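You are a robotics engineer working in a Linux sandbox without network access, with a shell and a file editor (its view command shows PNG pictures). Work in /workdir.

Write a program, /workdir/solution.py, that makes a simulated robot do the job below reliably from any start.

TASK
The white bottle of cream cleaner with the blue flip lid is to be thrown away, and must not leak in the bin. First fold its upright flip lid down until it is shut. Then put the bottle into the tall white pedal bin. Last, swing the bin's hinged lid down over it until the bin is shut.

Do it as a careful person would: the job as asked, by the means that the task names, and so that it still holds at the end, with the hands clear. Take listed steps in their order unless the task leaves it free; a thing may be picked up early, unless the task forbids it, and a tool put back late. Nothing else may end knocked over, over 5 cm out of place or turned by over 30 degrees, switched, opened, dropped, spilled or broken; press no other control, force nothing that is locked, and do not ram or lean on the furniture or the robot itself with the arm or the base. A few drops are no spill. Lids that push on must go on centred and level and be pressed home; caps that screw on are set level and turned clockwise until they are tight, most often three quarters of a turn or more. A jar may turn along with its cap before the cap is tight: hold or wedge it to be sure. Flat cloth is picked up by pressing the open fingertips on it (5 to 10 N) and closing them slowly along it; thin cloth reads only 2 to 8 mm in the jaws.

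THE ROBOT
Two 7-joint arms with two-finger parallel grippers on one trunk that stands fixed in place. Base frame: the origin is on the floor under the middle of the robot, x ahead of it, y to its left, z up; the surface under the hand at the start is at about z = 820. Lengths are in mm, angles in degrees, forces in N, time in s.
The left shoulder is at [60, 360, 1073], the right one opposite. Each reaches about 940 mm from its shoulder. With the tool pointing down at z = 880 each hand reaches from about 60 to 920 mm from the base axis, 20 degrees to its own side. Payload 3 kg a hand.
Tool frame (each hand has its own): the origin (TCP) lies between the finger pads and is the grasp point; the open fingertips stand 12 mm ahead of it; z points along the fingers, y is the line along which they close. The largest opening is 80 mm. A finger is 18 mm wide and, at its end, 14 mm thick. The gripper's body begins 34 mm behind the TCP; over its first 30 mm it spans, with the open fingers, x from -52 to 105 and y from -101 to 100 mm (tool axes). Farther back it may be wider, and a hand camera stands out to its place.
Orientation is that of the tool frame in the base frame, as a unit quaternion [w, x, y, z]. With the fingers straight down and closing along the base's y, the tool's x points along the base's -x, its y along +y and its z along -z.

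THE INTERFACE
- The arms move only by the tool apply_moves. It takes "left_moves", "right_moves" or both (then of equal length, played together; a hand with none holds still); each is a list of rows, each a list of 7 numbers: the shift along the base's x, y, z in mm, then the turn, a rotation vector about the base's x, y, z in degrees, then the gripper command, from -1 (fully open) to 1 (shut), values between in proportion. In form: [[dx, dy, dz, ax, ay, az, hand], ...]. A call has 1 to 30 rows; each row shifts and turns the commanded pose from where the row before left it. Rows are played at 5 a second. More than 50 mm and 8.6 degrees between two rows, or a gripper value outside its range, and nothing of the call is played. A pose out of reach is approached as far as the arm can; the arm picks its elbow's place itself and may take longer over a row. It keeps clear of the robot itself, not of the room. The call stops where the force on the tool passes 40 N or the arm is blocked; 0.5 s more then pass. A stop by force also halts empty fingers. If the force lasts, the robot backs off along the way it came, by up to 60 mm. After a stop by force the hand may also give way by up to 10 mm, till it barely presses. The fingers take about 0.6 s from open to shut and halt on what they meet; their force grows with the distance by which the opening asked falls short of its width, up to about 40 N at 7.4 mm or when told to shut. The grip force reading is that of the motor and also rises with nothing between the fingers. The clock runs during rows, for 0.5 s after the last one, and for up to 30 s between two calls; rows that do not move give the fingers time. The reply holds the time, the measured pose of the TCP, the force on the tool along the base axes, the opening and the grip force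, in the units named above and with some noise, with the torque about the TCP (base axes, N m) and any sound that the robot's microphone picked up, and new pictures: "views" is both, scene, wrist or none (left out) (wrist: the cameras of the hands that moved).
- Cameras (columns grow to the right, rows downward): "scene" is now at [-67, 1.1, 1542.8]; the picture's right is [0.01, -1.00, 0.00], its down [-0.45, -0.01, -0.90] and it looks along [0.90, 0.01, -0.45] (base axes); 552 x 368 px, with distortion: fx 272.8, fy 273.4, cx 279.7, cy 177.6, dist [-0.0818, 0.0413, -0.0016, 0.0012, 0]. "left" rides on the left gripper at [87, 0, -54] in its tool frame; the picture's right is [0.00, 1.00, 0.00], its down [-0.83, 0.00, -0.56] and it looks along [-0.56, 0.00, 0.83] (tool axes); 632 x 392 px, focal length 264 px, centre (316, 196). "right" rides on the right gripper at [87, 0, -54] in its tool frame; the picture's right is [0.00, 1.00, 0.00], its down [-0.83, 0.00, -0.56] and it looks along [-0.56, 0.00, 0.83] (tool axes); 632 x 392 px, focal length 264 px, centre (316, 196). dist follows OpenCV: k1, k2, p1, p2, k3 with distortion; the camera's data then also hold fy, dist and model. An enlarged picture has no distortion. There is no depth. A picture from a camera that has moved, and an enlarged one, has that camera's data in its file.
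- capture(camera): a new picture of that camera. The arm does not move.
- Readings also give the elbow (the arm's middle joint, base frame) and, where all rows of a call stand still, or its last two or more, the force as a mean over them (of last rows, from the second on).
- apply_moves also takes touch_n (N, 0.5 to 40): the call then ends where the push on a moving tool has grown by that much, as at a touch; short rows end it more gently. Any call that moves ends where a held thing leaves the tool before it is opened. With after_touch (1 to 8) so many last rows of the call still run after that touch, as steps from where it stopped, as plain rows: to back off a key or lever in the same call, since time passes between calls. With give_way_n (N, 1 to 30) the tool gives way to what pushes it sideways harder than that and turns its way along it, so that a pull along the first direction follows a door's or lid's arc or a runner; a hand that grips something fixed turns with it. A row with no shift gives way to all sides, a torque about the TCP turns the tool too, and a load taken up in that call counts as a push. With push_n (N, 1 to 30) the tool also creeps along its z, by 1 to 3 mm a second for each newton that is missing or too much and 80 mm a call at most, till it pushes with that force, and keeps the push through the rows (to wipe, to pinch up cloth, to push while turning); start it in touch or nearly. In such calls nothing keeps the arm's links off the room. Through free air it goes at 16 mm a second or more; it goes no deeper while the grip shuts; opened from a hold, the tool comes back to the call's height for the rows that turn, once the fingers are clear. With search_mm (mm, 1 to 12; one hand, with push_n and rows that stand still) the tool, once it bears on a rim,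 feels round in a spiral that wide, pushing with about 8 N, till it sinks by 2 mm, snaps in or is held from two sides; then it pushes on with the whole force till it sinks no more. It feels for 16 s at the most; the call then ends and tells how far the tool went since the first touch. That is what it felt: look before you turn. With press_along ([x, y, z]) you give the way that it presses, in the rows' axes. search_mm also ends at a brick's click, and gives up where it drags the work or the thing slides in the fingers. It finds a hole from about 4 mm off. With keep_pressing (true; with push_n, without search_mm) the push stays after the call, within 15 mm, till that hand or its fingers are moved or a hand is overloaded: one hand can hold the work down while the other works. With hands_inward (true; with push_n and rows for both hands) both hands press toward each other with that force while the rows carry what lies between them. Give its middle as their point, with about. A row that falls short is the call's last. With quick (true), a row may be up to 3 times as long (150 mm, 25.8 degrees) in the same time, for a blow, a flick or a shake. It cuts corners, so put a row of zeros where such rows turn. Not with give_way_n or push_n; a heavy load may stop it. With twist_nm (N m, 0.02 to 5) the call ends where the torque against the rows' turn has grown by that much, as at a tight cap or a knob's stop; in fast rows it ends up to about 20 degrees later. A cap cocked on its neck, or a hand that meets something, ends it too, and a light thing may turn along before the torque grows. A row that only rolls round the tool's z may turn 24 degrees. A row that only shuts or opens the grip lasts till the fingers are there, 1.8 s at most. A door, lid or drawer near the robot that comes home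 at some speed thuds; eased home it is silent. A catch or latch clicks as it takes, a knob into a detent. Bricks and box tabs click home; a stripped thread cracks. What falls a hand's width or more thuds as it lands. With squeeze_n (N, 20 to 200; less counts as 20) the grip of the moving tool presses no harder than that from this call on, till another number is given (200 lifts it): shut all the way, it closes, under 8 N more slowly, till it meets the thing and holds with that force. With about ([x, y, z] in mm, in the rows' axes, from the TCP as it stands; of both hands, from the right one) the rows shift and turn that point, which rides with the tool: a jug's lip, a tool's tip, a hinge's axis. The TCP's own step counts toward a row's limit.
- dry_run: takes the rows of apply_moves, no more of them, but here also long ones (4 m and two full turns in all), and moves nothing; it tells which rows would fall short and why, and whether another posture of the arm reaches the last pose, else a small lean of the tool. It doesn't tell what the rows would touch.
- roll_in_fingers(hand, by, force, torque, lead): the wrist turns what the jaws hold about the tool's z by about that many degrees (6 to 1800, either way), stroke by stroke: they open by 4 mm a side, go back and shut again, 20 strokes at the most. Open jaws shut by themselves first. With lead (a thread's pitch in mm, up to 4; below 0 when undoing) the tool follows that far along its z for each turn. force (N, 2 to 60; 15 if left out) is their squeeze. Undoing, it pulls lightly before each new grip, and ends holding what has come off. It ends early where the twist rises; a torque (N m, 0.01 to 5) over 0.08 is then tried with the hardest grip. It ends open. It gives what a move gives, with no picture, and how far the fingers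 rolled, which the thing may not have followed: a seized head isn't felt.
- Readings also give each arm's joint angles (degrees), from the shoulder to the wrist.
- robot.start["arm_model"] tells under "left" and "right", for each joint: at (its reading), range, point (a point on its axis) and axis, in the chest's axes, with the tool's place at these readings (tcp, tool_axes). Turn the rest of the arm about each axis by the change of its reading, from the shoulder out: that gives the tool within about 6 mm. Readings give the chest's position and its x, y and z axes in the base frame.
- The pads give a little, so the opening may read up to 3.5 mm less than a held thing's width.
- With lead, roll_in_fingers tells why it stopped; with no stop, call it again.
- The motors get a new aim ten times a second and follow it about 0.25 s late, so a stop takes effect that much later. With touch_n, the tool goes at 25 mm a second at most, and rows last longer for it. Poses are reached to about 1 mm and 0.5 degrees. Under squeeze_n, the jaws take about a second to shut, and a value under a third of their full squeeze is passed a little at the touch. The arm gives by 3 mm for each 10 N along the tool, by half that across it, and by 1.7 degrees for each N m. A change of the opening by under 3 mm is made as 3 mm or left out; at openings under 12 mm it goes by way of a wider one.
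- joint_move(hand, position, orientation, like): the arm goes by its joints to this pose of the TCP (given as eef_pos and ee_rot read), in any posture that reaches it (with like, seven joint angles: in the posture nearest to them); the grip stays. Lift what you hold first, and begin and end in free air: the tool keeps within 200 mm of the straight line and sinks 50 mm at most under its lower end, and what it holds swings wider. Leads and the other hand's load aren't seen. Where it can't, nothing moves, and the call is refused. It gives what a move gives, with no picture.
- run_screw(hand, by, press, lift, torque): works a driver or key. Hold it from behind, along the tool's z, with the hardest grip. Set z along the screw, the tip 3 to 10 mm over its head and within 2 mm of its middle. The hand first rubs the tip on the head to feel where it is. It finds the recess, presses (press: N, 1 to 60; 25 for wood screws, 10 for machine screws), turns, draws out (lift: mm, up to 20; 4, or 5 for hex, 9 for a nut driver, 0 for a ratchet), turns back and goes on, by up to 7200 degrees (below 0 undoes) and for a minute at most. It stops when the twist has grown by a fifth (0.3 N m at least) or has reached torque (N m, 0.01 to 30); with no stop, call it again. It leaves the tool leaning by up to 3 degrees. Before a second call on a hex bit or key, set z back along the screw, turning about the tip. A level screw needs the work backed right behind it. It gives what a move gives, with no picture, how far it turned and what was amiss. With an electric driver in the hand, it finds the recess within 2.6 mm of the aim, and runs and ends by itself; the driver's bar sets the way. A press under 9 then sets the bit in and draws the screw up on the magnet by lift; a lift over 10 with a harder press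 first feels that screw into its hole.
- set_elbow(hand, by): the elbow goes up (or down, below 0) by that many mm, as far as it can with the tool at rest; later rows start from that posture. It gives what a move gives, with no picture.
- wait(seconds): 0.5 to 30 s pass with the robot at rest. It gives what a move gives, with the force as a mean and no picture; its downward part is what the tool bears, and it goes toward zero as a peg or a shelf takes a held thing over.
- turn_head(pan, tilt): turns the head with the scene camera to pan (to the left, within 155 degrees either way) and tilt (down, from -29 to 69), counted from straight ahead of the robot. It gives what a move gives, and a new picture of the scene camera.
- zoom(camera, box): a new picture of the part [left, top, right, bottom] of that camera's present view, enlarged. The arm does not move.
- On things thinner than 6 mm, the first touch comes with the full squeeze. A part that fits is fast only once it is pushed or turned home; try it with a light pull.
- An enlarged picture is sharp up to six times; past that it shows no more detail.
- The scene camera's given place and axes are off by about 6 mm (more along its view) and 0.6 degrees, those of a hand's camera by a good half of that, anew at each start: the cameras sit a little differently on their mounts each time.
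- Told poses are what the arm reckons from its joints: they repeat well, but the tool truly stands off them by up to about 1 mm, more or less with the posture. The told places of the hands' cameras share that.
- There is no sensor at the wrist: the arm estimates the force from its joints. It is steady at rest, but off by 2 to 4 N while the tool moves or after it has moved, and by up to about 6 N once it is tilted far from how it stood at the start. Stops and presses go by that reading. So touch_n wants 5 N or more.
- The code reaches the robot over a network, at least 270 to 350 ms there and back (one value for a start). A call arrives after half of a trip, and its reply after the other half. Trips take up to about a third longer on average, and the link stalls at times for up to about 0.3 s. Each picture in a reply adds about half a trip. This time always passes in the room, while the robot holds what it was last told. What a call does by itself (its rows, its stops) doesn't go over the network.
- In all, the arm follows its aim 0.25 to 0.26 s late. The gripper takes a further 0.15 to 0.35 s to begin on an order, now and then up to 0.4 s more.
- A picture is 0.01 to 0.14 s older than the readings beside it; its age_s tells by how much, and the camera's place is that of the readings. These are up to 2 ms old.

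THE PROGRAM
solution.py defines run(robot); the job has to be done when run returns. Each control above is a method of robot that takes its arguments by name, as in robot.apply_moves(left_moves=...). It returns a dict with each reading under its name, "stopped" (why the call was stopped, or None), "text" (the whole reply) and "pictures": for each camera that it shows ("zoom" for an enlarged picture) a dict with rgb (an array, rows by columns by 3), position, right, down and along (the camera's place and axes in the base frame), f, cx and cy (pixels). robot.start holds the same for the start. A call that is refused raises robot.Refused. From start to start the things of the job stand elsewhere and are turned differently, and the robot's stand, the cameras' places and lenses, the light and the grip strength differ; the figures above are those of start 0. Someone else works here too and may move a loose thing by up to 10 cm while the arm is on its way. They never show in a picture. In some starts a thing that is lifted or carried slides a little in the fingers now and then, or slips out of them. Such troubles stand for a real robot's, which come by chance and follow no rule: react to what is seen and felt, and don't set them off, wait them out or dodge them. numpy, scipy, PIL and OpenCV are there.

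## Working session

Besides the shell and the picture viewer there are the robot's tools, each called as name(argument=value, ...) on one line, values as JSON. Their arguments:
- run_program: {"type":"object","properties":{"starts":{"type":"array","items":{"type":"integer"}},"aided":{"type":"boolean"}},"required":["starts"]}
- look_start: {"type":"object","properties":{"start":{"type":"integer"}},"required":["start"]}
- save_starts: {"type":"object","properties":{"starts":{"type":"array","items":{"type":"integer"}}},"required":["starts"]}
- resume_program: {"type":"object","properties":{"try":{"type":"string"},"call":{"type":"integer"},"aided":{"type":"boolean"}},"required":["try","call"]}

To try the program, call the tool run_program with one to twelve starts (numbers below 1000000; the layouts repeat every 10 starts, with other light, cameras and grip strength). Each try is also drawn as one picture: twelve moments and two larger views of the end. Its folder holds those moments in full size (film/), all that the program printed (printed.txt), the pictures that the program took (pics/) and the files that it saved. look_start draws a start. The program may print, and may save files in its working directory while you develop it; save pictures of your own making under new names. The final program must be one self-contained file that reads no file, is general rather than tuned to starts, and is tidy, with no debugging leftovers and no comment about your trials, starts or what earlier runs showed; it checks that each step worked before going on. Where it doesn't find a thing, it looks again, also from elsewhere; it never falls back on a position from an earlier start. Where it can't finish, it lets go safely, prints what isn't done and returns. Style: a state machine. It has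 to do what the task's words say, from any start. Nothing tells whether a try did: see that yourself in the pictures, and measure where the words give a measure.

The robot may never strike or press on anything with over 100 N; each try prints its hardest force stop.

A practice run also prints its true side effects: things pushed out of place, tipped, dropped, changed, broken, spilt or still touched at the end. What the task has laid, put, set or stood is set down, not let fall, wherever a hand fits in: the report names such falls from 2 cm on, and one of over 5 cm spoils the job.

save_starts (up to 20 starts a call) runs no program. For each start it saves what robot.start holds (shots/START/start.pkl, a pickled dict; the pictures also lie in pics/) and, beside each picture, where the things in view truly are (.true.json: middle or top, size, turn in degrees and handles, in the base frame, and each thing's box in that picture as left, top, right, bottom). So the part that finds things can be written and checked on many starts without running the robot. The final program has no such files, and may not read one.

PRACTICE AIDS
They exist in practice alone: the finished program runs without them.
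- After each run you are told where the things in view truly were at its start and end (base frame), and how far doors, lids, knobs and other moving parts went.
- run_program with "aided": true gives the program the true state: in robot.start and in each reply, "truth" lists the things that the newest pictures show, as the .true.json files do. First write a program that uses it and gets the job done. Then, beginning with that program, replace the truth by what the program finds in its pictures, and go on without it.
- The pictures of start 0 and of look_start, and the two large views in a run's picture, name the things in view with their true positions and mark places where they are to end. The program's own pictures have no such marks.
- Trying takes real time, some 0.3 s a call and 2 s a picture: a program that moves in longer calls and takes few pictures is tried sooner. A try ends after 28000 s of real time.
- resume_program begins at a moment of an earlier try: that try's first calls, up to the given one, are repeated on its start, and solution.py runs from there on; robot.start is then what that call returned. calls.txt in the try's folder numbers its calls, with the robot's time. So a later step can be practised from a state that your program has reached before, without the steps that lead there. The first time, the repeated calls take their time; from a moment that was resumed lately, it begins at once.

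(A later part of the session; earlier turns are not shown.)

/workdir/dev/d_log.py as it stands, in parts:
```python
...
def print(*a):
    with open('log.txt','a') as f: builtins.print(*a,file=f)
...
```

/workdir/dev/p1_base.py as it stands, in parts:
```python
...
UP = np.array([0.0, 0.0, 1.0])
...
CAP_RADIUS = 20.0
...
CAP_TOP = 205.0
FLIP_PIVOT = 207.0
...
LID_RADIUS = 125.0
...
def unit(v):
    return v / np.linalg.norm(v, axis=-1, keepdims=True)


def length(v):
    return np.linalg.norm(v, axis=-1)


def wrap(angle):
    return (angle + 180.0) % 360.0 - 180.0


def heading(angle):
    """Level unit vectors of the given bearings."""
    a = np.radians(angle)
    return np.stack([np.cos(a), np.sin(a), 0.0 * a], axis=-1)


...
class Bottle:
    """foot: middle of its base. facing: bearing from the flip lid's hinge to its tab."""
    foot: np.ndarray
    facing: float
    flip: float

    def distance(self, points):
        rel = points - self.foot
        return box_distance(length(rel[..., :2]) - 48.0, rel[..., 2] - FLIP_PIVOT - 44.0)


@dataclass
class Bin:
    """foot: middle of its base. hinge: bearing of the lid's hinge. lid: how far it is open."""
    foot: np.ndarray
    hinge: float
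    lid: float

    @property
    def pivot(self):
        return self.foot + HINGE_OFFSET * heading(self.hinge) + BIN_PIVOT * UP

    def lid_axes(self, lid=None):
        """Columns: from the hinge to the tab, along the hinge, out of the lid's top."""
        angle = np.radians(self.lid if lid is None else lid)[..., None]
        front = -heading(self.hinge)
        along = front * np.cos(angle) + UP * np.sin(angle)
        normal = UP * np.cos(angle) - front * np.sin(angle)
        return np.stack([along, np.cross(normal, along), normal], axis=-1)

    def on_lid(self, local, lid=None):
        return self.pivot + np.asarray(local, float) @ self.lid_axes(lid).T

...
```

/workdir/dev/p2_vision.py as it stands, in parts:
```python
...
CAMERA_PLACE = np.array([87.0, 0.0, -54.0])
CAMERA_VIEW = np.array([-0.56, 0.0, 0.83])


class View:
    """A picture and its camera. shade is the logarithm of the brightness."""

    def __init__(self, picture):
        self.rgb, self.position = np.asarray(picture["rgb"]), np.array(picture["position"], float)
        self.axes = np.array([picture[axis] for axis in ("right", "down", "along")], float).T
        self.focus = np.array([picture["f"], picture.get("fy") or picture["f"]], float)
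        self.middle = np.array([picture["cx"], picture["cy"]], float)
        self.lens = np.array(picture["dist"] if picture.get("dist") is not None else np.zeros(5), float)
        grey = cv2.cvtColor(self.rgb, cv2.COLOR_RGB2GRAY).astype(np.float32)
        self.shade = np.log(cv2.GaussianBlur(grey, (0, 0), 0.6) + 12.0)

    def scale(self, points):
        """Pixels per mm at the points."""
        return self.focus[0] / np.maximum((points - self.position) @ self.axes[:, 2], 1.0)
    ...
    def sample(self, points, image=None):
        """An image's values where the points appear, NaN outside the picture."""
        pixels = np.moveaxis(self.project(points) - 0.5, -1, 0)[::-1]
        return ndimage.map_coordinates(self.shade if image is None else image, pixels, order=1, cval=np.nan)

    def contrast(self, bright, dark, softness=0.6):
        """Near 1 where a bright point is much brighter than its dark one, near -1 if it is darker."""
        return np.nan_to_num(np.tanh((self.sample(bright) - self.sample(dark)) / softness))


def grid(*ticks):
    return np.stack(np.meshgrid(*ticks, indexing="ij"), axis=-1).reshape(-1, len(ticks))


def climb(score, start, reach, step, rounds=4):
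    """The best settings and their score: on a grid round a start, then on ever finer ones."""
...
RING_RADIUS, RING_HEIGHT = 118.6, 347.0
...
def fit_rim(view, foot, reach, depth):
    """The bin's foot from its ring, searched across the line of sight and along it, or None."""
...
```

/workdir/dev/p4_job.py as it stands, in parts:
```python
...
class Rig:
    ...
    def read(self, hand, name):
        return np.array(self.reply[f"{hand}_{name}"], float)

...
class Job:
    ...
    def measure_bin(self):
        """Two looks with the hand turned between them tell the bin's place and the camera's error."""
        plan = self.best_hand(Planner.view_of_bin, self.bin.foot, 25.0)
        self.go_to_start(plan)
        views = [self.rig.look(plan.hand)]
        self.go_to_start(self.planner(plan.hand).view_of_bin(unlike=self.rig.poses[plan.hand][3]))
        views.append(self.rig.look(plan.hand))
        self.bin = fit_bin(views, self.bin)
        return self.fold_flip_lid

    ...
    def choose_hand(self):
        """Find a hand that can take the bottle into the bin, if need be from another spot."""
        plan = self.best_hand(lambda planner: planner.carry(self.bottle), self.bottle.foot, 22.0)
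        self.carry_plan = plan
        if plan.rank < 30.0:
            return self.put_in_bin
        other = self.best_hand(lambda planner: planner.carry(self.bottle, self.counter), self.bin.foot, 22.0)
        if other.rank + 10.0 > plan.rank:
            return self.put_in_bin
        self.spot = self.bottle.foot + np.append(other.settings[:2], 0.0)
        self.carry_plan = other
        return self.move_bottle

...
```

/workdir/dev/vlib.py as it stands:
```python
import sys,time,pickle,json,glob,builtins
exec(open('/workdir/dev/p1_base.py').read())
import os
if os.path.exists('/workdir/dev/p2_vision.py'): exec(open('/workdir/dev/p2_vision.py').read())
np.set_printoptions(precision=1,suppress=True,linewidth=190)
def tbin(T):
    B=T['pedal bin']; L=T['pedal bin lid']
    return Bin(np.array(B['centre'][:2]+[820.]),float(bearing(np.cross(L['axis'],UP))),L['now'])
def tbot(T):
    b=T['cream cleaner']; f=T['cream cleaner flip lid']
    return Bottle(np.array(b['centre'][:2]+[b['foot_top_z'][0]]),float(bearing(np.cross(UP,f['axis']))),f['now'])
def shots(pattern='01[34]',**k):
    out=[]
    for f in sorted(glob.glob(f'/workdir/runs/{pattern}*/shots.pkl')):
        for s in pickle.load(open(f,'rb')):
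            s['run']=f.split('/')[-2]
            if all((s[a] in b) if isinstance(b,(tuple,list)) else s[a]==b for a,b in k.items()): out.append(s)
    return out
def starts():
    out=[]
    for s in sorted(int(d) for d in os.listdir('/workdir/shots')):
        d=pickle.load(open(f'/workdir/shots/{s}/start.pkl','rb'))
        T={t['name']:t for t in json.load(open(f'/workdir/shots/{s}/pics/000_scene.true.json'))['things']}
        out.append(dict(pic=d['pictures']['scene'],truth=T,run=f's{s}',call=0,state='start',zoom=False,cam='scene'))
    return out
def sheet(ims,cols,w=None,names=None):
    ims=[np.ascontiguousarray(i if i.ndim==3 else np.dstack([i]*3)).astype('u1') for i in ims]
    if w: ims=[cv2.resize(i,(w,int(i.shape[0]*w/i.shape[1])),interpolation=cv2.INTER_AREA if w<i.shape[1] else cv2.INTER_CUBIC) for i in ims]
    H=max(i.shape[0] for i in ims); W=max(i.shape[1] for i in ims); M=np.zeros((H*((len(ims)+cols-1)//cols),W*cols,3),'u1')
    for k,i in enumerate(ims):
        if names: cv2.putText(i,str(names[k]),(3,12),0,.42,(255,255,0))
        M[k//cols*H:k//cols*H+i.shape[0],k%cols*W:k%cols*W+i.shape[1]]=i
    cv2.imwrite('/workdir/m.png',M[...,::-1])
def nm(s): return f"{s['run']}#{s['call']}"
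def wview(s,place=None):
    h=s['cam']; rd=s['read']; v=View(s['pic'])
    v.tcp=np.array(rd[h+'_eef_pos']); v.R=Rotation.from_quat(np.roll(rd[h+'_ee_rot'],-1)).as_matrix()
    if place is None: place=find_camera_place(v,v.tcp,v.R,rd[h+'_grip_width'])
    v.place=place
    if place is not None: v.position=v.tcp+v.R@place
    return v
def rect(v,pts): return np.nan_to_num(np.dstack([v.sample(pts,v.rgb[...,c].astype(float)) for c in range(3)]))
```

View /workdir/m.png

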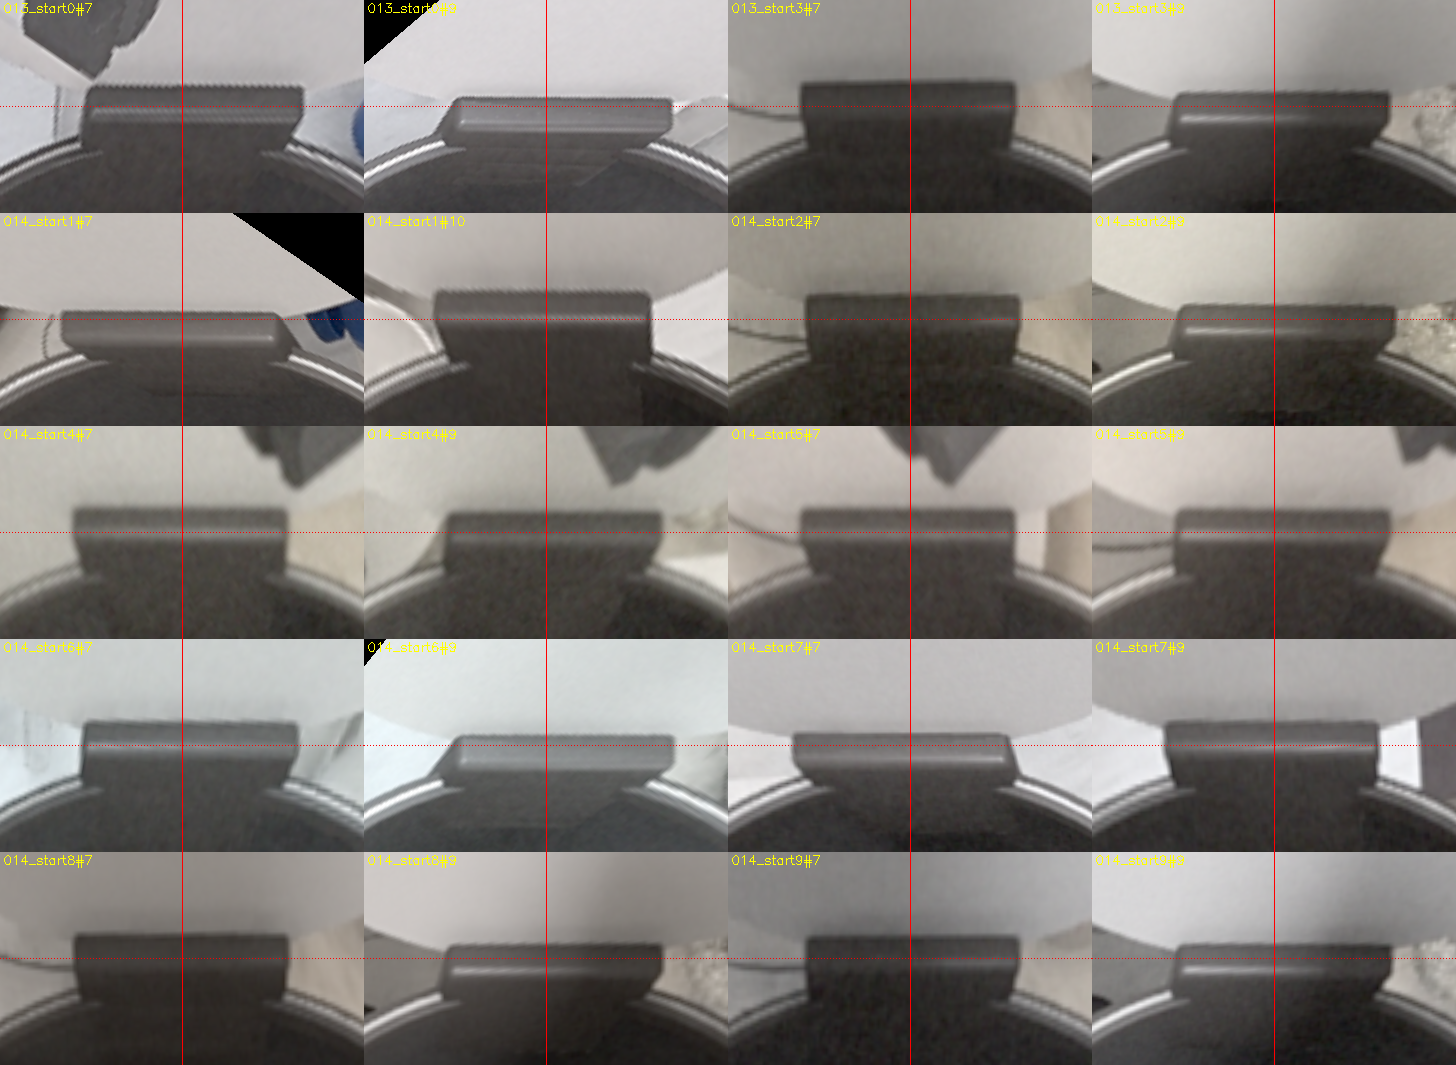

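```bash
cd /workdir/dev; cat > /tmp/b3.py <<'E'
exec(open('/workdir/dev/vlib.py').read())
H=np.arange(-180,180,1.)
def terms(v,foot,lid=94):
    out=[]
    k=np.array([1,2.5,4,7,10,14.]); k=np.r_[k,-k]; e=16.5*np.sign(k)
    ring=lambda a: foot+RING_HEIGHT*UP+RING_RADIUS*heading(a)
    gap=v.contrast(ring(H[:,None]+e+k),ring(H[:,None]+e-k)).mean(1)
    tab=[];ped=[];edge=[]
    a=np.linspace(-26,26,5)
    T=np.array([(r,x,6) for r in (257,265) for x in a]); 
    for h in H:
        B=Bin(foot,h,lid)
        t=B.on_lid(T); sight=unit(t.mean(0)-v.position); side=unit(np.cross(sight,UP))
        w=abs(35*B.lid_axes()[:,1]@side)+9
        ar=np.vstack([t[5:]+20*UP,t[:5]-28*UP,t.mean(0)+np.outer([-1,1,-1.2,1.2],side*w)])
        tab.append(np.nan_to_num(np.tanh((np.percentile(v.sample(ar),25)-np.percentile(v.sample(t),70))/.6)))
        f=-heading(h); s=heading(h+90)
        p=np.array([foot+f*r+s*x+25*UP for r in (145,165) for x in (-25,0,25)])
        ar=np.array([foot+f*r+s*x+15*UP for r,x in ((150,-70),(150,70),(175,-65),(175,65))])
        ped.append(np.nan_to_num(np.tanh((np.percentile(v.sample(ar),25)-np.percentile(v.sample(p),70))/.6)))
        an=np.arange(30,331,10.); c=np.c_[125-125*np.cos(np.radians(an)),125*np.sin(np.radians(an)),0*an]
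        q=B.on_lid(c); tang=np.gradient(q,axis=0); n=unit(np.cross(tang,q-v.position))*4
        edge.append(abs(v.contrast(q+n,q-n,.2)).mean())
    return gap,np.array(tab),np.array(ped),np.array(edge)
for s in starts()+shots(state='find_bin',zoom=True,call=4):
    v=View(s['pic']); B=tbin(s['truth']); g,q=fit_rim(v,B.foot,40,70)
    T=terms(v,g); i=int(round(B.hinge+180))%360
    tot=T[0]+T[1]+.5*T[2]+1.5*T[3]; tot=ndimage.gaussian_filter1d(tot,2,mode='wrap'); b=H[tot.argmax()]
    print(nm(s),[(int(wrap(H[t.argmax()]-B.hinge)),int(100*t.max()),int(100*t[i])) for t in T],'ALL',int(wrap(b-B.hinge)),round(tot.max(),2),round(tot[abs(wrap(H-b))>25].max(),2))
for s in shots(state='measure_bin'):
    v=wview(s); B=tbin(s['truth']); g,q=fit_rim(v,B.foot,10,10)
    T=terms(v,g); print(nm(s),round(wrap(H[T[0].argmax()]-B.hinge),1),round(T[0].max(),2),end='; ')
E
python3 /tmp/b3.py
```

```text
s0#0 [(0, 61, 61), (32, 39, 16), (13, 89, 4), (0, 79, 79)] ALL -1 1.85 0.99
s1#0 [(0, 76, 74), (-10, 51, 34), (-8, 84, -20), (0, 80, 79)] ALL 0 2.16 0.52
s2#0 [(0, 87, 87), (0, 61, 61), (5, 92, 91), (0, 87, 87)] ALL 0 2.95 0.67
s3#0 [(0, 87, 87), (0, 64, 64), (3, 91, 91), (0, 81, 81)] ALL 0 2.93 0.73
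s4#0 [(0, 82, 82), (-1, 69, 69), (126, 23, -56), (0, 80, 80)] ALL 0 2.27 0.61
s5#0 [(-1, 82, 82), (-1, 52, 50), (0, 85, 85), (-1, 90, 88)] ALL -1 2.84 0.8
s6#0 [(-1, 84, 82), (-3, 42, 34), (10, 85, 71), (-1, 78, 68)] ALL -1 2.61 0.5
s7#0 [(3, 43, 33), (-140, 9, -7), (-1, 91, 83), (-1, 73, 69)] ALL 0 1.62 0.6
s8#0 [(0, 88, 88), (2, 53, 51), (6, 92, 92), (1, 90, 88)] ALL 1 2.92 0.47
s9#0 [(-1, 84, 84), (0, 39, 39), (5, 92, 92), (0, 88, 88)] ALL 0 2.75 0.9
s10#0 [(-1, 69, 68), (21, 51, 31), (13, 90, -9), (-1, 73, 72)] ALL -1 1.99 1.05
s11#0 [(1, 65, 62), (-12, 66, 46), (-8, 86, -12), (0, 72, 72)] ALL 0 2.12 0.63
s12#0 [(0, 86, 86), (-1, 65, 64), (-1, 92, 91), (0, 87, 87)] ALL 0 2.96 0.71
s13#0 [(0, 78, 78), (2, 66, 64), (5, 91, 91), (0, 77, 77)] ALL 0 2.8 0.7
s14#0 [(0, 90, 89), (0, 35, 34), (-5, 42, -52), (0, 85, 85)] ALL 0 2.06 0.64
s15#0 [(-1, 83, 83), (1, 59, 57), (3, 87, 86), (0, 88, 88)] ALL 0 2.86 0.64
s16#0 [(-1, 80, 73), (-2, 41, 37), (3, 85, 79), (0, 67, 65)] ALL -1 2.45 0.33
s17#0 [(2, 51, 46), (8, 8, 2), (-2, 91, 88), (-1, 82, 80)] ALL 0 2.04 0.56
s18#0 [(0, 93, 93), (1, 26, 25), (5, 92, 92), (0, 92, 92)] ALL 0 2.71 0.5
s19#0 [(0, 79, 79), (0, 61, 61), (3, 93, 92), (0, 85, 85)] ALL 0 2.84 0.93
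013_start0#4 [(-1, 76, 76), (32, 48, 37), (15, 89, 0), (0, 86, 86)] ALL 0 2.08 0.8
013_start3#4 [(0, 91, 91), (0, 60, 60), (116, 56, 0), (0, 93, 93)] ALL 0 2.57 0.64
014_start1#4 [(0, 84, 84), (-14, 55, 33), (-7, 85, -26), (0, 86, 86)] ALL 0 2.19 0.45
014_start2#4 [(-1, 89, 89), (0, 62, 62), (112, 57, 0), (0, 90, 90)] ALL 0 2.53 0.61
014_start4#4 [(0, 79, 79), (1, 76, 76), (128, 27, 0), (0, 92, 92)] ALL 0 2.61 0.79
014_start5#4 [(-1, 89, 89), (0, 63, 63), (117, 47, 0), (-1, 92, 90)] ALL -1 2.53 0.76
014_start6#4 [(-1, 76, 71), (-1, 50, 46), (4, 87, 80), (-1, 70, 54)] ALL 0 2.42 0.4
014_start7#4 [(3, 62, 53), (45, 0, -5), (-1, 91, 75), (-2, 77, 67)] ALL 4 1.84 0.67
014_start8#4 [(0, 89, 89), (2, 61, 61), (102, 28, 0), (1, 93, 87)] ALL 1 2.5 0.51
014_start9#4 [(-1, 87, 85), (-1, 53, 52), (108, 50, 0), (0, 92, 92)] ALL 0 2.39 0.57
013_start0#7 -0.1 0.94; 013_start0#9 -0.1 0.94; 013_start3#7 0.0 0.94; 013_start3#9 0.0 0.98; 014_start1#7 -0.0 0.97; 014_start1#10 -0.0 0.96; 014_start2#7 0.0 0.95; 014_start2#9 -1.0 0.97; 014_start4#7 0.3 0.93; 014_start4#9 0.3 0.94; 014_start5#7 0.0 0.94; 014_start5#9 0.0 0.96; 014_start6#7 -0.6 0.95; 014_start6#9 -0.6 0.96; 014_start7#7 0.4 0.98; 014_start7#9 0.4 0.97; 014_start8#7 0.0 0.94; 014_start8#9 0.0 0.96; 014_start9#7 0.0 0.96; 014_start9#9 0.0 0.96; 
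```

```bash
cd /workdir/dev; python3 - <<'E'
s=open('p2_vision.py').read()
s=s.replace('''        self.shade = np.log(cv2.GaussianBlur(grey, (0, 0), 0.6) + 12.0)
''','''        self.shade = np.log(cv2.GaussianBlur(grey, (0, 0), 0.6) + 12.0)
        red, _, blue = cv2.split(cv2.GaussianBlur(self.rgb.astype(np.float32), (0, 0), 0.6))
        self.blue = (blue - red) / (blue + red + 12.0)
''')
s=s.replace('''"""A picture and its camera. shade is the logarithm of the brightness."""''','''"""A picture and its camera. shade is the logarithm of the brightness, blue the blueness."""''')
s+='''

def lid_outline(view, bin_):
    """How well the round edge of the bin's lid shows."""
    points = bin_.on_lid(LID_RADIUS * (heading(np.arange(-150.0, 151.0, 10.0)) + [1.0, 0.0, 0.0]))
    aside = 4.0 * unit(np.cross(np.gradient(points, axis=0), points - view.position))
    return abs(view.contrast(points + aside, points - aside, 0.2)).mean()


def fit_hinge(view, foot, lid):
    """The hinge's bearing, from the gap that its block makes in the ring and from the lid's edge."""
    spread = np.outer([1.0, -1.0], [1.0, 2.5, 4.0, 7.0, 10.0, 14.0]).ravel()

    def score(hinges):
        ends = hinges + 16.5 * np.sign(spread)
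        beside, within = (foot + RING_HEIGHT * UP + RING_RADIUS * heading(ends + k * spread) for k in (1, -1))
        outlines = [lid_outline(view, Bin(foot, hinge, lid)) for hinge in hinges[:, 0]]
        return view.contrast(beside, within).mean(axis=1) + 0.5 * np.array(outlines)

    return climb(score, [0.0], [180.0], [2.0], rounds=2)[0][0]


# ---- The bottle ----


class CapPatch:
    """The blue of a view round a point, redrawn at 1 px a mm square to the line of sight."""

    HALF = 80

    def __init__(self, view, centre):
        self.eye, self.range = view.position, length(centre - view.position)
        sight = unit(centre - view.position)
        across = unit(np.cross(view.axes[:, 1], sight))
        self.axes = np.array([across, np.cross(sight, across), sight]).T
        ticks = np.arange(-self.HALF, self.HALF + 1.0)
        points = centre + grid(ticks, ticks)[:, ::-1] @ self.axes[:, :2].T
        blue = np.nan_to_num(view.sample(points, view.blue), nan=BLUE).reshape(len(ticks), -1)
        self.blue = np.clip((blue - BLUE) / 0.12, -1.0, 1.0).astype(np.float32)

    def draw(self, bottle):
        canvas = np.zeros(self.blue.shape, np.uint8)
        for part in bottle.blue_parts():
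            local = (part - self.eye) @ self.axes
            pixels = local[:, :2] * self.range / local[:, 2:] + self.HALF
            cv2.fillConvexPoly(canvas, cv2.convexHull(np.round(16 * pixels).astype(np.int32)), 255, cv2.LINE_AA, 4)
        return canvas.astype(np.float32) / 255.0

    def covered(self, bottle):
        """Blue area less other area under the cap's silhouette."""
        return float(np.vdot(self.draw(bottle), self.blue))

    def slide(self, bottle):
        """The bottle moved, at its height, to where its silhouette covers most blue."""
        left, top, width, height = cv2.boundingRect((shape := self.draw(bottle)).astype(np.uint8))
        if width == 0:
            return 0.0, bottle
        scores = cv2.matchTemplate(self.blue, shape[top:top + height, left:left + width], cv2.TM_CCORR)
        _, score, _, (x, y) = cv2.minMaxLoc(scores)
        ray = bottle.cap - self.eye + self.axes[:, :2] @ [x - left, y - top]
        cap = self.eye + ray * (bottle.cap - self.eye)[2] / min(ray[2], -1.0)
        return score, replace(bottle, foot=bottle.foot + cap - bottle.cap)

    def match(self, bottle):
        """From 0 to 1: how well the silhouette agrees with the blue in and next to it."""
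        shape, blue = self.draw(bottle) > 0.5, self.blue > 0.0
        near = cv2.dilate(shape.astype(np.uint8), np.ones((17, 17))) > 0
        return (shape & blue).sum() / max((shape | blue & near).sum(), 1)


def fit_cap(view, guess):
    """The standing bottle whose cap and flip lid best explain the blue near a guess, and the match."""
    patch = CapPatch(view, guess.cap)
    shapes = [replace(guess, facing=facing, flip=flip) for facing in np.arange(0.0, 360.0, 20.0)
              for flip in (0.0, 25.0, 60.0, 100.0, 140.0)]
    ranked = sorted(map(patch.slide, shapes), key=lambda pair: -pair[0])[:12]
    ranked = sorted((patch.slide(bottle) for _, bottle in ranked), key=lambda pair: -pair[0])[:3]
    patch = CapPatch(view, ranked[0][1].cap)

    def bottle_of(x, y, facing, flip):
        return Bottle(np.array([x, y, guess.foot[2]]), facing, float(np.clip(flip, 0.0, 150.0)))

    fits = []
    for _, bottle in ranked:
        start = np.array([*bottle.foot[:2], bottle.facing, bottle.flip])
        fits.append(optimize.minimize(
            lambda settings: -patch.covered(bottle_of(*settings)), start, method="Nelder-Mead",
            options=dict(initial_simplex=start + np.vstack([np.zeros(4), np.diag([2.0, 2.0, 10.0, 12.0])]),
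                         xatol=0.3, fatol=1.0, maxfev=200)))
    bottle = bottle_of(*min(fits, key=lambda fit: fit.fun).x)
    return bottle, patch.match(bottle)
'''
s=s.replace('CAMERA_VIEW = np.array([-0.56, 0.0, 0.83])\n','CAMERA_VIEW = np.array([-0.56, 0.0, 0.83])\nBLUE = 0.27\n')
open('p2_vision.py','w').write(s)
s=open('p1_base.py').read()
s=s.replace('''    flip: float

    def distance''','''    flip: float

    DISC = heading(np.arange(0.0, 360.0, 18.0))
    SHAPE = [20.0, 189.0, 205.0, 20.0, 20.0, -1.5, 8.5, 44.0, 7.0, 5.5, 8.5]

    @property
    def cap(self):
        return self.foot + CAP_TOP * UP

    def blue_parts(self):
        """The corners of three convex bodies: the cap, the flip lid and its tab."""
        r, z0, z1, lr, lc, n0, n1, tr, tw, t0, t1 = self.SHAPE
        (c, s, _), (cf, sf, _) = heading(np.array([self.facing, self.flip]))
        axes = np.array([[c, s, 0.0], [-s, c, 0.0], UP])
        flipped = np.array([[cf, 0.0, sf], [0.0, 1.0, 0.0], [-sf, 0.0, cf]])
        cap = np.vstack([r * self.DISC + z * UP for z in (z0, z1)])
        lid = np.vstack([lr * self.DISC + [lc, 0.0, n] for n in (n0, n1)])
        tab = np.array([(x, y, n) for x in (0.0, tr) for y in (-tw, tw) for n in (t0, t1)])
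        hinged = [part @ flipped + [-CAP_RADIUS, 0.0, FLIP_PIVOT] for part in (lid, tab)]
        return [self.foot + part @ axes for part in [cap] + hinged]

    def distance''')
open('p1_base.py','w').write(s)
E
cat > /tmp/c1.py <<'E'
exec(open('/workdir/dev/vlib.py').read())
ims=[];names=[]
S=[s for s in shots(state=('fold_flip_lid','put_in_bin','move_bottle'),cam=('left','right'))]
for s in S:
    v=wview(s); b=tbot(s['truth'])
    if v.place is None: print(nm(s),'no place'); continue
    if length(b.cap-v.position)>330 and b.foot[2]<830: continue
    t=time.time(); f,m=fit_cap(v,replace(b,foot=b.foot+[12,-9,0]))
    print(nm(s),int(b.foot[2]),f.foot[:2]-b.foot[:2],int(wrap(f.facing-b.facing)),int(f.flip),int(b.flip),round(m,2),int(length(b.cap-v.position)),round(time.time()-t,2))
    P=CapPatch(v,b.cap); tk=np.arange(-55,55,.5); pts=b.cap+grid(tk,tk)[:,::-1]@P.axes[:,:2].T
    im=np.ascontiguousarray(rect(v,pts.reshape(len(tk),-1,3)).astype('u1'))
    for part in f.blue_parts():
        l=(part-P.eye)@P.axes; px=(l[:,:2]*P.range/l[:,2:]+55)*2
        cv2.polylines(im,[cv2.convexHull(np.round(16*px).astype('i4'))],True,(255,0,0),1,cv2.LINE_AA,4)
    ims.append(im); names.append(nm(s)[4:])
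sheet(ims,8,None,names)
E
python3 /tmp/c1.py
```

```text
013_start0#12 820 [0.9 1.5] 4 92 100 0.86 186 0.08
013_start0#19 820 [-0.7 -1.5] -80 0 0 0.83 187 0.07
013_start0#21 820 [1.4 0.2] -30 0 0 0.83 175 0.07
013_start0#28 820 [ 1.2 -0.7] -17 0 0 0.82 175 0.06
013_start0#31 820 [2.5 0.5] -15 0 0 0.8 171 0.07
013_start0#39 844 [ 3.7 -2.7] 161 59 0 0.51 253 0.06
013_start0#41 844 [0.8 1.7] 68 0 0 0.67 344 0.06
013_start3#12 820 [-0.4 -0.9] -5 94 100 0.79 179 0.07
013_start3#20 820 [2.3 0.5] 107 0 0 0.72 179 0.07
013_start3#22 820 [2.1 1.2] 164 0 0 0.76 166 0.06
013_start3#31 844 [1.2 1.9] 164 0 0 0.89 244 0.06
013_start3#33 844 [1.1 3.4] 148 0 0 0.84 344 0.06
014_start1#13 820 [-2.4  2.6] -1 102 100 0.75 175 0.07
014_start1#21 820 [-3.3  3.7] 68 0 0 0.81 175 0.07
014_start1#23 820 [2.6 2.9] 17 0 0 0.78 174 0.07
014_start1#30 820 [2.7 3.3] 33 0 0 0.82 173 0.07
014_start1#32 820 [1.5 1.2] 16 0 0 0.81 172 0.06
014_start1#41 844 [1.3 1.7] 42 0 0 0.89 245 0.06
014_start1#43 844 [ 3.7 -0.2] 143 55 0 0.93 369 0.07
014_start2#12 820 [ 2.1 -1.8] -6 92 100 0.76 180 0.07
014_start2#19 820 [2.9 0.9] 85 0 0 0.73 181 0.07
014_start2#21 820 [ 1.2 -4.2] 46 0 0 0.7 168 0.06
014_start2#31 844 [1.2 2.7] 32 0 0 0.53 254 0.06
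014_start2#33 844 [-0.2  4.2] 56 0 0 0.49 342 0.06
014_start4#12 820 [ 1.1 -1.3] -6 94 100 0.79 184 0.07
014_start4#20 820 [2.3 1.1] 111 0 0 0.79 183 0.07
014_start4#22 820 [2. 2.] 158 0 0 0.79 172 0.07
014_start4#29 820 [ 2.6 -0.1] 123 0 0 0.78 177 0.07
014_start4#32 820 [4.2 3. ] 162 0 0 0.76 169 0.07
014_start5#12 820 [ 0.2 -0.1] -1 77 100 0.69 182 0.07
014_start5#19 820 [2.2 1. ] -172 0 0 0.78 183 0.07
014_start5#22 820 [2.  1.1] 141 0 0 0.75 172 0.07
014_start5#31 844 [9.5 3.4] -25 62 0 0.08 246 0.07
014_start5#33 844 [4.  1.2] 159 0 0 0.64 345 0.06
014_start6#12 820 [ 2.4 -1.8] 1 82 100 0.89 189 0.07
014_start6#19 820 [ 1.9 -1.5] 20 0 0 0.83 189 0.07
014_start6#21 820 [ 2.1 -1.3] 27 0 0 0.77 178 0.07
014_start7#12 820 [ 0.1 -2.8] -4 92 100 0.83 183 0.07
014_start7#19 820 [ 2.5 -0.5] 85 0 0 0.79 183 0.06
014_start7#21 820 [ 0.1 -3. ] 42 0 0 0.8 171 0.06
014_start7#30 844 [3.3 6.4] -136 58 0 0.75 256 0.06
014_start7#32 844 [ 1.7 -2.3] -48 0 0 0.75 345 0.07
014_start8#12 820 [0.3 0.9] 5 94 100 0.84 188 0.07
014_start8#19 820 [ 1.7 -1.1] -104 0 0 0.79 188 0.07
014_start8#21 820 [-0.4  2.3] -12 0 0 0.8 176 0.07
014_start8#30 844 [ 3.7 -1.4] 139 62 0 0.9 255 0.07
014_start8#32 844 [-2.3 -1.6] -49 0 0 0.87 353 0.06
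014_start9#12 820 [-0.8  1.3] 3 77 100 0.73 186 0.07
014_start9#19 820 [ 1.2 -0.5] 170 0 0 0.82 186 0.07
014_start9#21 820 [ 1.3 -1.1] 172 0 0 0.79 176 0.07
014_start9#30 844 [-0.6  3.1] 174 0 0 0.9 249 0.06
014_start9#32 844 [-0.3  2.9] -175 0 0 0.88 350 0.06
```

View /workdir/m.png

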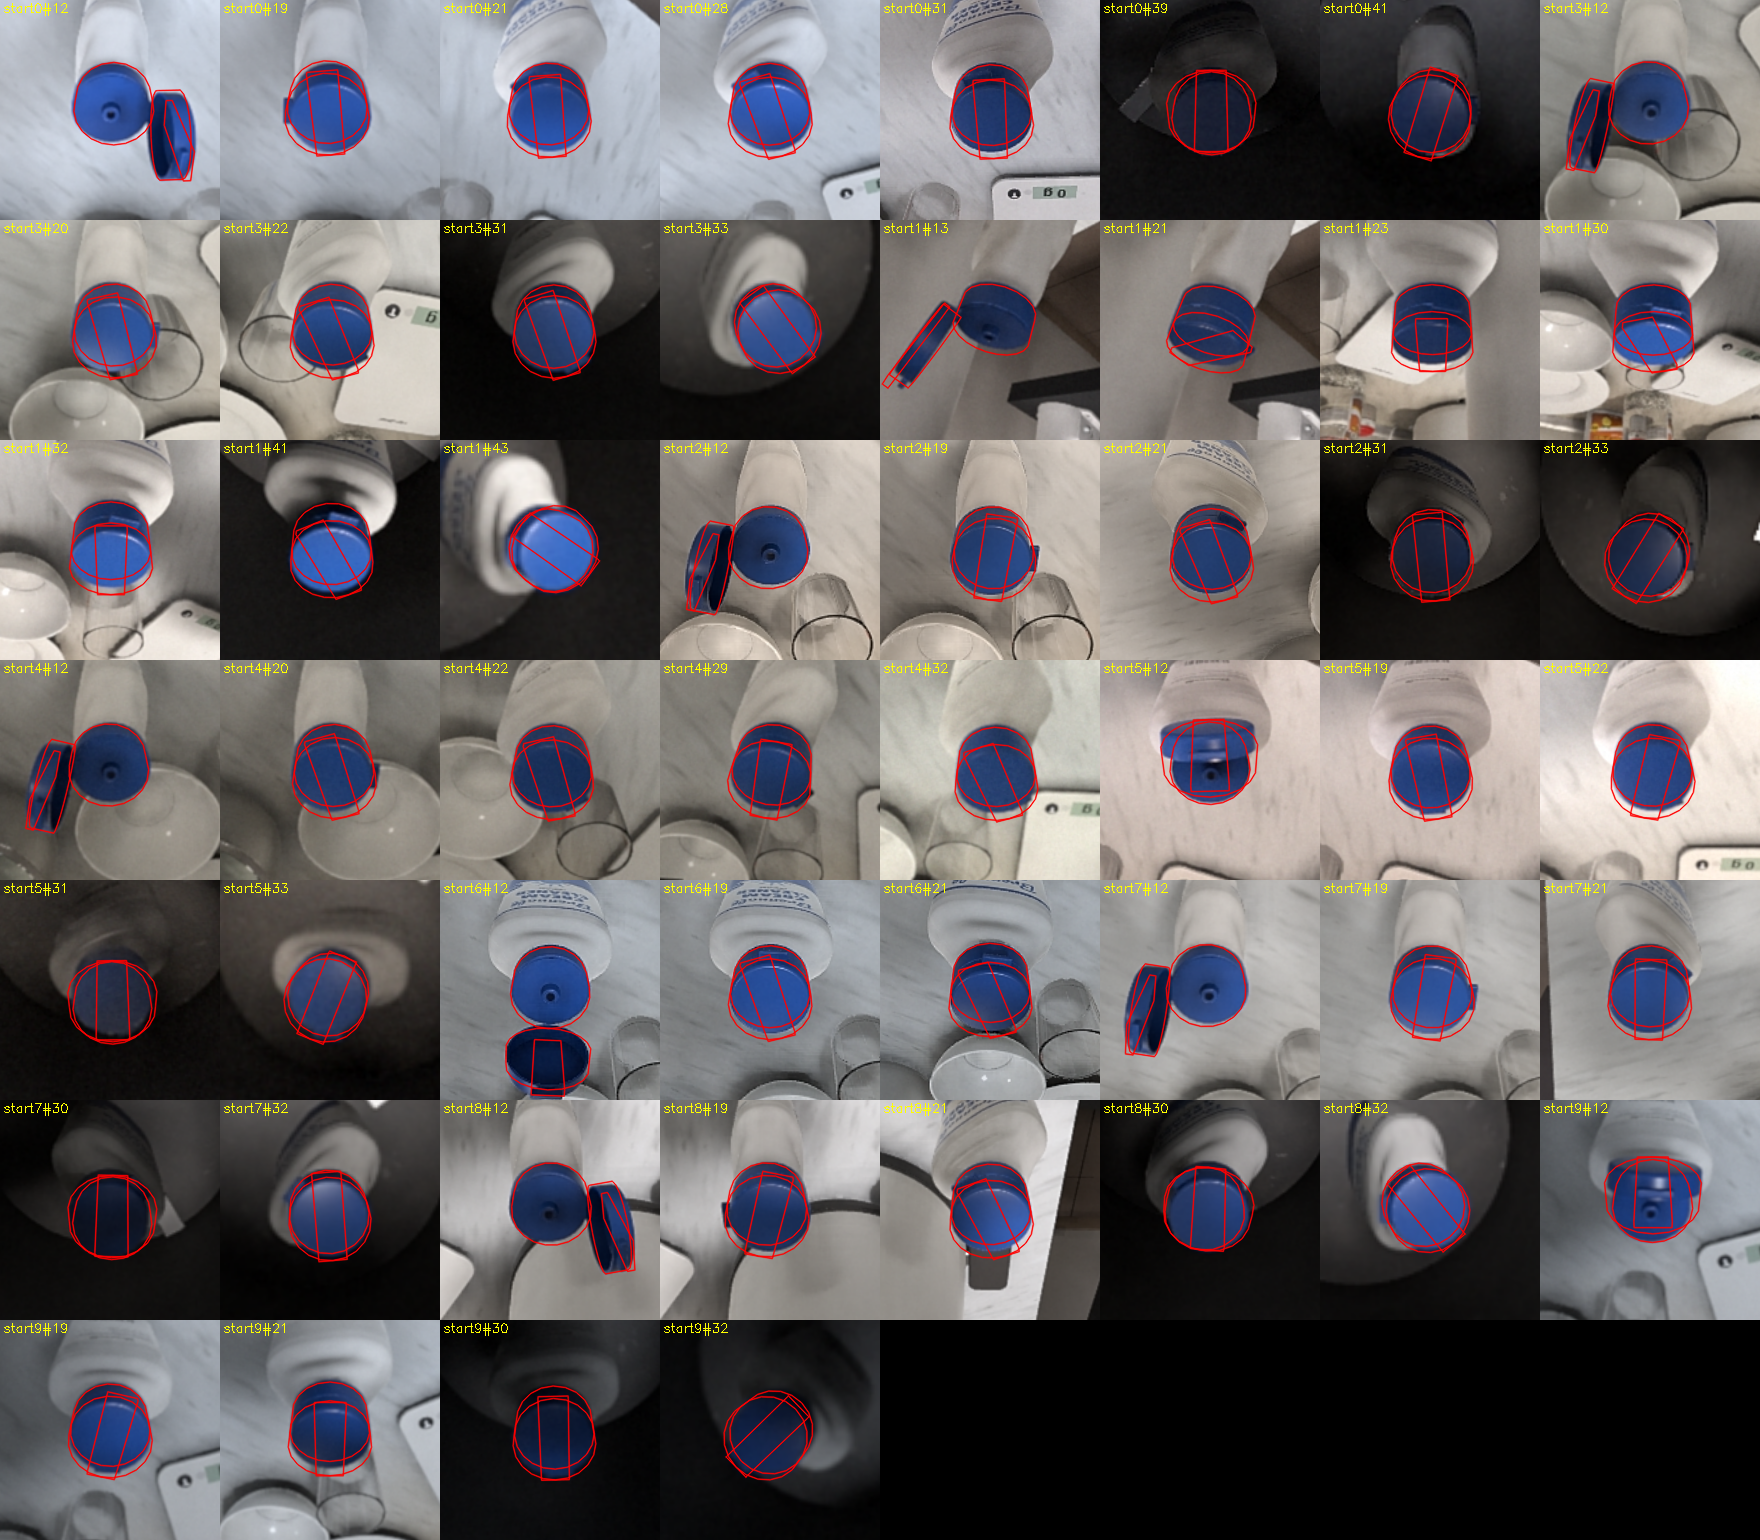

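```bash
cd /workdir/dev; cat > /tmp/c2.py <<'E'
exec(open('/workdir/dev/vlib.py').read())
S=[s for s in shots(state=('fold_flip_lid','put_in_bin','move_bottle'),cam=('left','right'))]
D=[]
for s in S:
    v=wview(s); b=tbot(s['truth'])
    if b.foot[2]>830: continue
    D.append((CapPatch(v,b.cap),b,nm(s)))
def f(p):
    Bottle.SHAPE=list(p); return -np.mean([P.covered(b) for P,b,_ in D])
p=np.array(Bottle.SHAPE)
for k in range(4):
    for i in range(len(p)):
        c=[p+np.eye(len(p))[i]*d for d in (-2,-1,-.5,-.2,0,.2,.5,1,2)]
        p=c[np.argmin([f(x) for x in c])]
    print(p,f(p))
print([round(P.match(b),2) for P,b,_ in D])
ims=[]
for P,b,n in D[:24]:
    im=np.dstack([(P.blue+1)*100,P.draw(b)*120,(P.blue+1)*100])[25:-25,25:-25]; ims.append(im)
sheet(ims,8,220,[d[2][4:] for d in D])
E
python3 /tmp/c2.py
```

```text
[ 18.  191.  204.5  18.   19.8  -1.    6.5  42.    5.    7.5   7.5] -1180.4084811740452
[ 18.  191.2 204.5  18.2  20.   -0.8   6.   40.    3.    7.5   7.5] -1195.9365929497612
[ 18.  191.2 204.5  18.4  20.   -0.8   6.   38.    1.    7.    7. ] -1202.5517798529731
[ 18.  191.2 204.5  18.4  20.2  -0.8   6.   37.8   0.    7.    7. ] -1203.9656965467666
[np.float64(0.93), np.float64(0.94), np.float64(0.96), np.float64(0.95), np.float64(0.94), np.float64(0.88), np.float64(0.83), np.float64(0.91), np.float64(0.88), np.float64(0.94), np.float64(0.92), np.float64(0.9), np.float64(0.93), np.float64(0.82), np.float64(0.78), np.float64(0.81), np.float64(0.89), np.float64(0.92), np.float64(0.93), np.float64(0.92), np.float64(0.82), np.float64(0.81), np.float64(0.95), np.float64(0.89), np.float64(0.92), np.float64(0.95), np.float64(0.91), np.float64(0.92), np.float64(0.91), np.float64(0.91), np.float64(0.91), np.float64(0.92), np.float64(0.93), np.float64(0.85), np.float64(0.96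), np.float64(0.92)]
```

View /workdir/m.png

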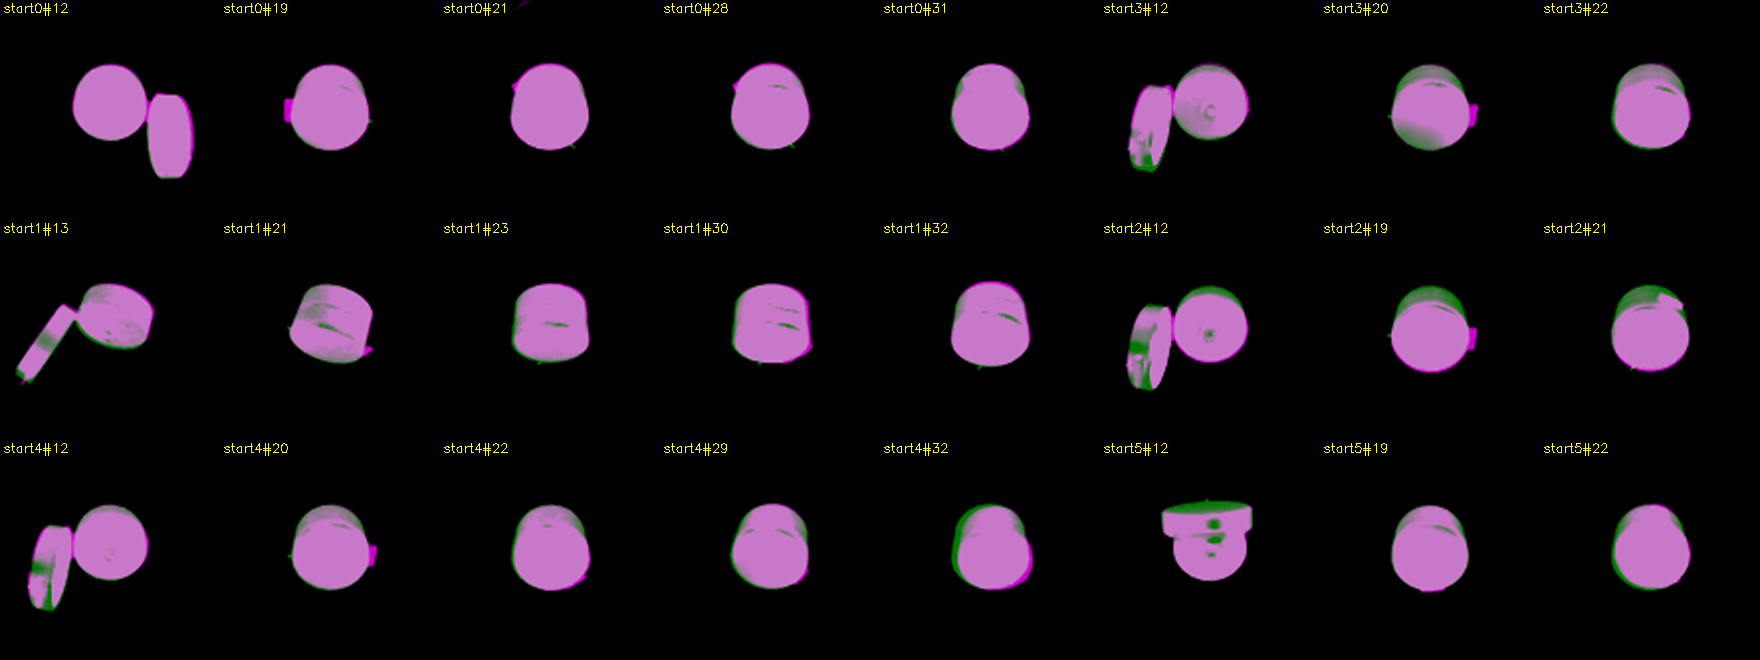

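```bash
cd /workdir/dev; python3 - <<'E'
s=open('p2_vision.py').read()
s=s.replace('''        red, _, blue = cv2.split(cv2.GaussianBlur(self.rgb.astype(np.float32), (0, 0), 0.6))
''','''        white = np.median(self.rgb[(grey >= np.median(grey)) & (grey < 240.0)], axis=0) + 1.0
        balanced = self.rgb * (white.mean() / white)
        red, _, blue = cv2.split(cv2.GaussianBlur(balanced.astype(np.float32), (0, 0), 0.6))
''').replace('BLUE = 0.27','BLUE = 0.22')
open('p2_vision.py','w').write(s)
s=open('p1_base.py').read()
s=s.replace('SHAPE = [20.0, 189.0, 205.0, 20.0, 20.0, -1.5, 8.5, 44.0, 7.0, 5.5, 8.5]','SHAPE = [18.5, 191.0, 204.5, 18.5, 20.0, -1.0, 6.0, 23.0, 5.0, 205.0, 208.0]')
s=s.replace('''        tab = np.array([(x, y, n) for x in (0.0, tr) for y in (-tw, tw) for n in (t0, t1)])
        hinged = [part @ flipped + [-CAP_RADIUS, 0.0, FLIP_PIVOT] for part in (lid, tab)]
        return [self.foot + part @ axes for part in [cap] + hinged]''','''        hinge = np.array([(x, y, n) for x in (-15.0, -tr) for y in (-tw, tw) for n in (t0, t1)])
        return [self.foot + part @ axes for part in (cap, hinge, lid @ flipped + [-CAP_RADIUS, 0.0, FLIP_PIVOT])]''')
open('p1_base.py','w').write(s)
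E
cat > /tmp/c2.py <<'E'
exec(open('/workdir/dev/vlib.py').read())
S=[s for s in shots(state=('fold_flip_lid','put_in_bin','move_bottle'),cam=('left','right'))]
V=[(wview(s),tbot(s['truth']),nm(s)) for s in S]
p=np.array(Bottle.SHAPE)
for BLUE in (.16,.2,.25):
    D=[(CapPatch(v,b.cap),b,n) for v,b,n in V if b.foot[2]<830]
    def f(p):
        Bottle.SHAPE=list(p); return -np.mean([P.covered(b) for P,b,_ in D])
    for k in range(3):
        for i in range(len(p)):
            c=[p+np.eye(len(p))[i]*d for d in (0,-1,-.5,-.2,.2,.5,1)]
            p=c[np.argmin([f(x) for x in c])]
    print(BLUE,p,f(p))
    R=[]
    for v,b,n in V:
        g,m=fit_cap(v,replace(b,foot=b.foot+[12,-9,0])); R.append([length(g.foot-b.foot),wrap(g.facing-b.facing),g.flip-b.flip,100*m,b.flip,b.foot[2]])
    R=np.array(R)
    for name,k in (('open',R[:,4]>50),('shut',(R[:,4]<50)&(R[:,5]<830)),('bin',R[:,5]>830)):
        print(name,'err',R[k,0]); print('   facing',R[k,1].astype(int)); print('   flip',R[k,2].astype(int)); print('   match',R[k,3].astype(int))
E
python3 /tmp/c2.py
```

```text
0.16 [ 18.7 190.8 204.5  18.8  20.2  -1.    6.7  20.    2.  207.  207. ] -1433.487796359592
open err [0.4 1.2 1.6 1.  0.5 0.1 0.3 0.8 1.1 0.3]
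   facing [ 0 -1  1 -1  0  0  0 -1  0  0]
   flip [0 1 0 0 1 0 0 0 0 0]
   match [98 96 95 96 97 97 94 97 96 87]
shut err [0.2 0.7 0.8 0.3 0.7 1.2 0.2 1.2 1.3 1.3 1.4 0.9 0.8 0.9 1.  2.8 0.2 1.2 0.4 0.2 0.9 0.9 1.1 0.4 0.3 1.5]
   facing [-172 -166  -93 -148 -167   95   40    0  -45  132 -172  -49 -171   19   35   91  -15  105   20   15 -170  165  173  177  103  120]
   flip [0 0 0 0 0 0 0 0 1 0 0 0 0 0 0 0 0 0 2 0 0 0 0 0 0 0]
   match [95 98 98 98 94 97 96 97 98 98 95 98 95 97 96 97 97 95 98 97 95 97 95 98 98 94]
bin err [0.9 2.9 2.3 3.1 0.3 1.1 1.3 3.3 5.2 2.8 2.  2.9 2.5 3.7 1.4 0.6]
   facing [ 149  -39  122  132 -166  -22   -1  168  -35  -85  -92   32  126   16  -26 -116]
   flip [26 34 24 22 61 32  0  0 56 25  5 29 31 23 28 26]
   match [96 93 94 95 96 91 94 96 93 94 94 94 95 94 95 92]
0.2 [ 18.5 190.8 204.3  18.6  20.2  -1.    6.5  18.5   4.  208.5 206.3] -1381.2796291775173
open err [0.3 1.  1.6 1.  0.4 0.4 0.7 0.9 1.1 0.7]
   facing [ 0 -1  1 -1  0  0  0 -1  0  0]
   flip [ 0  1  1  1  1  0 -2  0  1 -1]
   match [97 96 95 94 96 95 94 97 97 85]
shut err [0.1 0.7 0.8 0.4 0.5 1.1 0.3 1.2 1.4 1.3 1.5 1.2 0.7 0.9 0.9 2.9 0.3 1.1 0.3 0.1 1.  1.1 0.9 0.6 0.2 1.4]
   facing [ -59 -168    8  179   11  112    4    0  -28  135   50  -53  178    1    4   89   20  104  104  -93   -5  107  164   77  -71  119]
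   flip [0 0 0 0 0 0 0 0 1 0 0 0 0 0 0 0 0 0 1 0 0 0 0 1 0 0]
   match [94 98 98 97 94 97 96 97 97 97 95 97 96 96 96 96 97 95 98 96 95 97 95 98 97 94]
bin err [0.9 2.6 2.2 2.8 0.3 1.  1.3 3.6 5.6 2.6 2.9 2.9 2.3 3.5 1.4 1. ]
   facing [ 136  -43  125  147 -165  -27   47   87  -32  -90  115   31  128   21  -26 -111]
   flip [11 31 24 18 62 29  0  0 59 22  0 27 32 20 28 24]
   match [96 91 95 95 96 92 93 91 90 94 93 94 95 94 96 92]
0.25 [ 18.  190.6 204.6  18.4  20.2  -0.8   6.5  18.5   3.8 208.5 203.3] -1299.7908257378472
open err [0.3 1.  1.9 1.2 0.6 0.8 0.3 0.6 1.3 1.3]
   facing [ 0 -1  0 -1  0  0  0  0  0  0]
   flip [ 0  1  1  1  1  0 -1  0  1 -3]
   match [97 94 95 91 93 88 93 96 96 82]
shut err [0.4 0.7 0.9 0.3 0.7 1.1 0.4 1.3 1.5 1.4 1.5 1.2 0.5 0.9 0.9 2.9 0.2 1.2 0.2 0.4 0.7 1.  1.  0.5 0.4 1.7]
   facing [-168 -169 -105 -149   14   77  131   25   10  134    0  108   32  -18   53  110    0  140   17  -69   13  110 -170  -43  123  137]
   flip [0 0 0 0 0 0 0 0 2 1 0 0 0 0 0 0 0 0 3 0 0 0 0 0 0 0]
   match [94 98 97 97 92 95 95 97 97 98 93 95 96 97 95 96 97 94 97 92 95 97 95 96 96 94]
bin err [1.2 2.8 2.2 2.7 0.2 1.1 1.1 3.5 5.9 2.6 2.9 2.8 2.  3.5 1.8 1.1]
   facing [-153  -56  123  148 -164  -24  -40   83  -25  -83  171   30  132   45  -12  -98]
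   flip [ 0 32 23 16 62 28  0  0 60 20  0 26 35 19 31 19]
   match [93 82 94 95 95 91 89 81 70 89 92 90 95 95 96 91]
```

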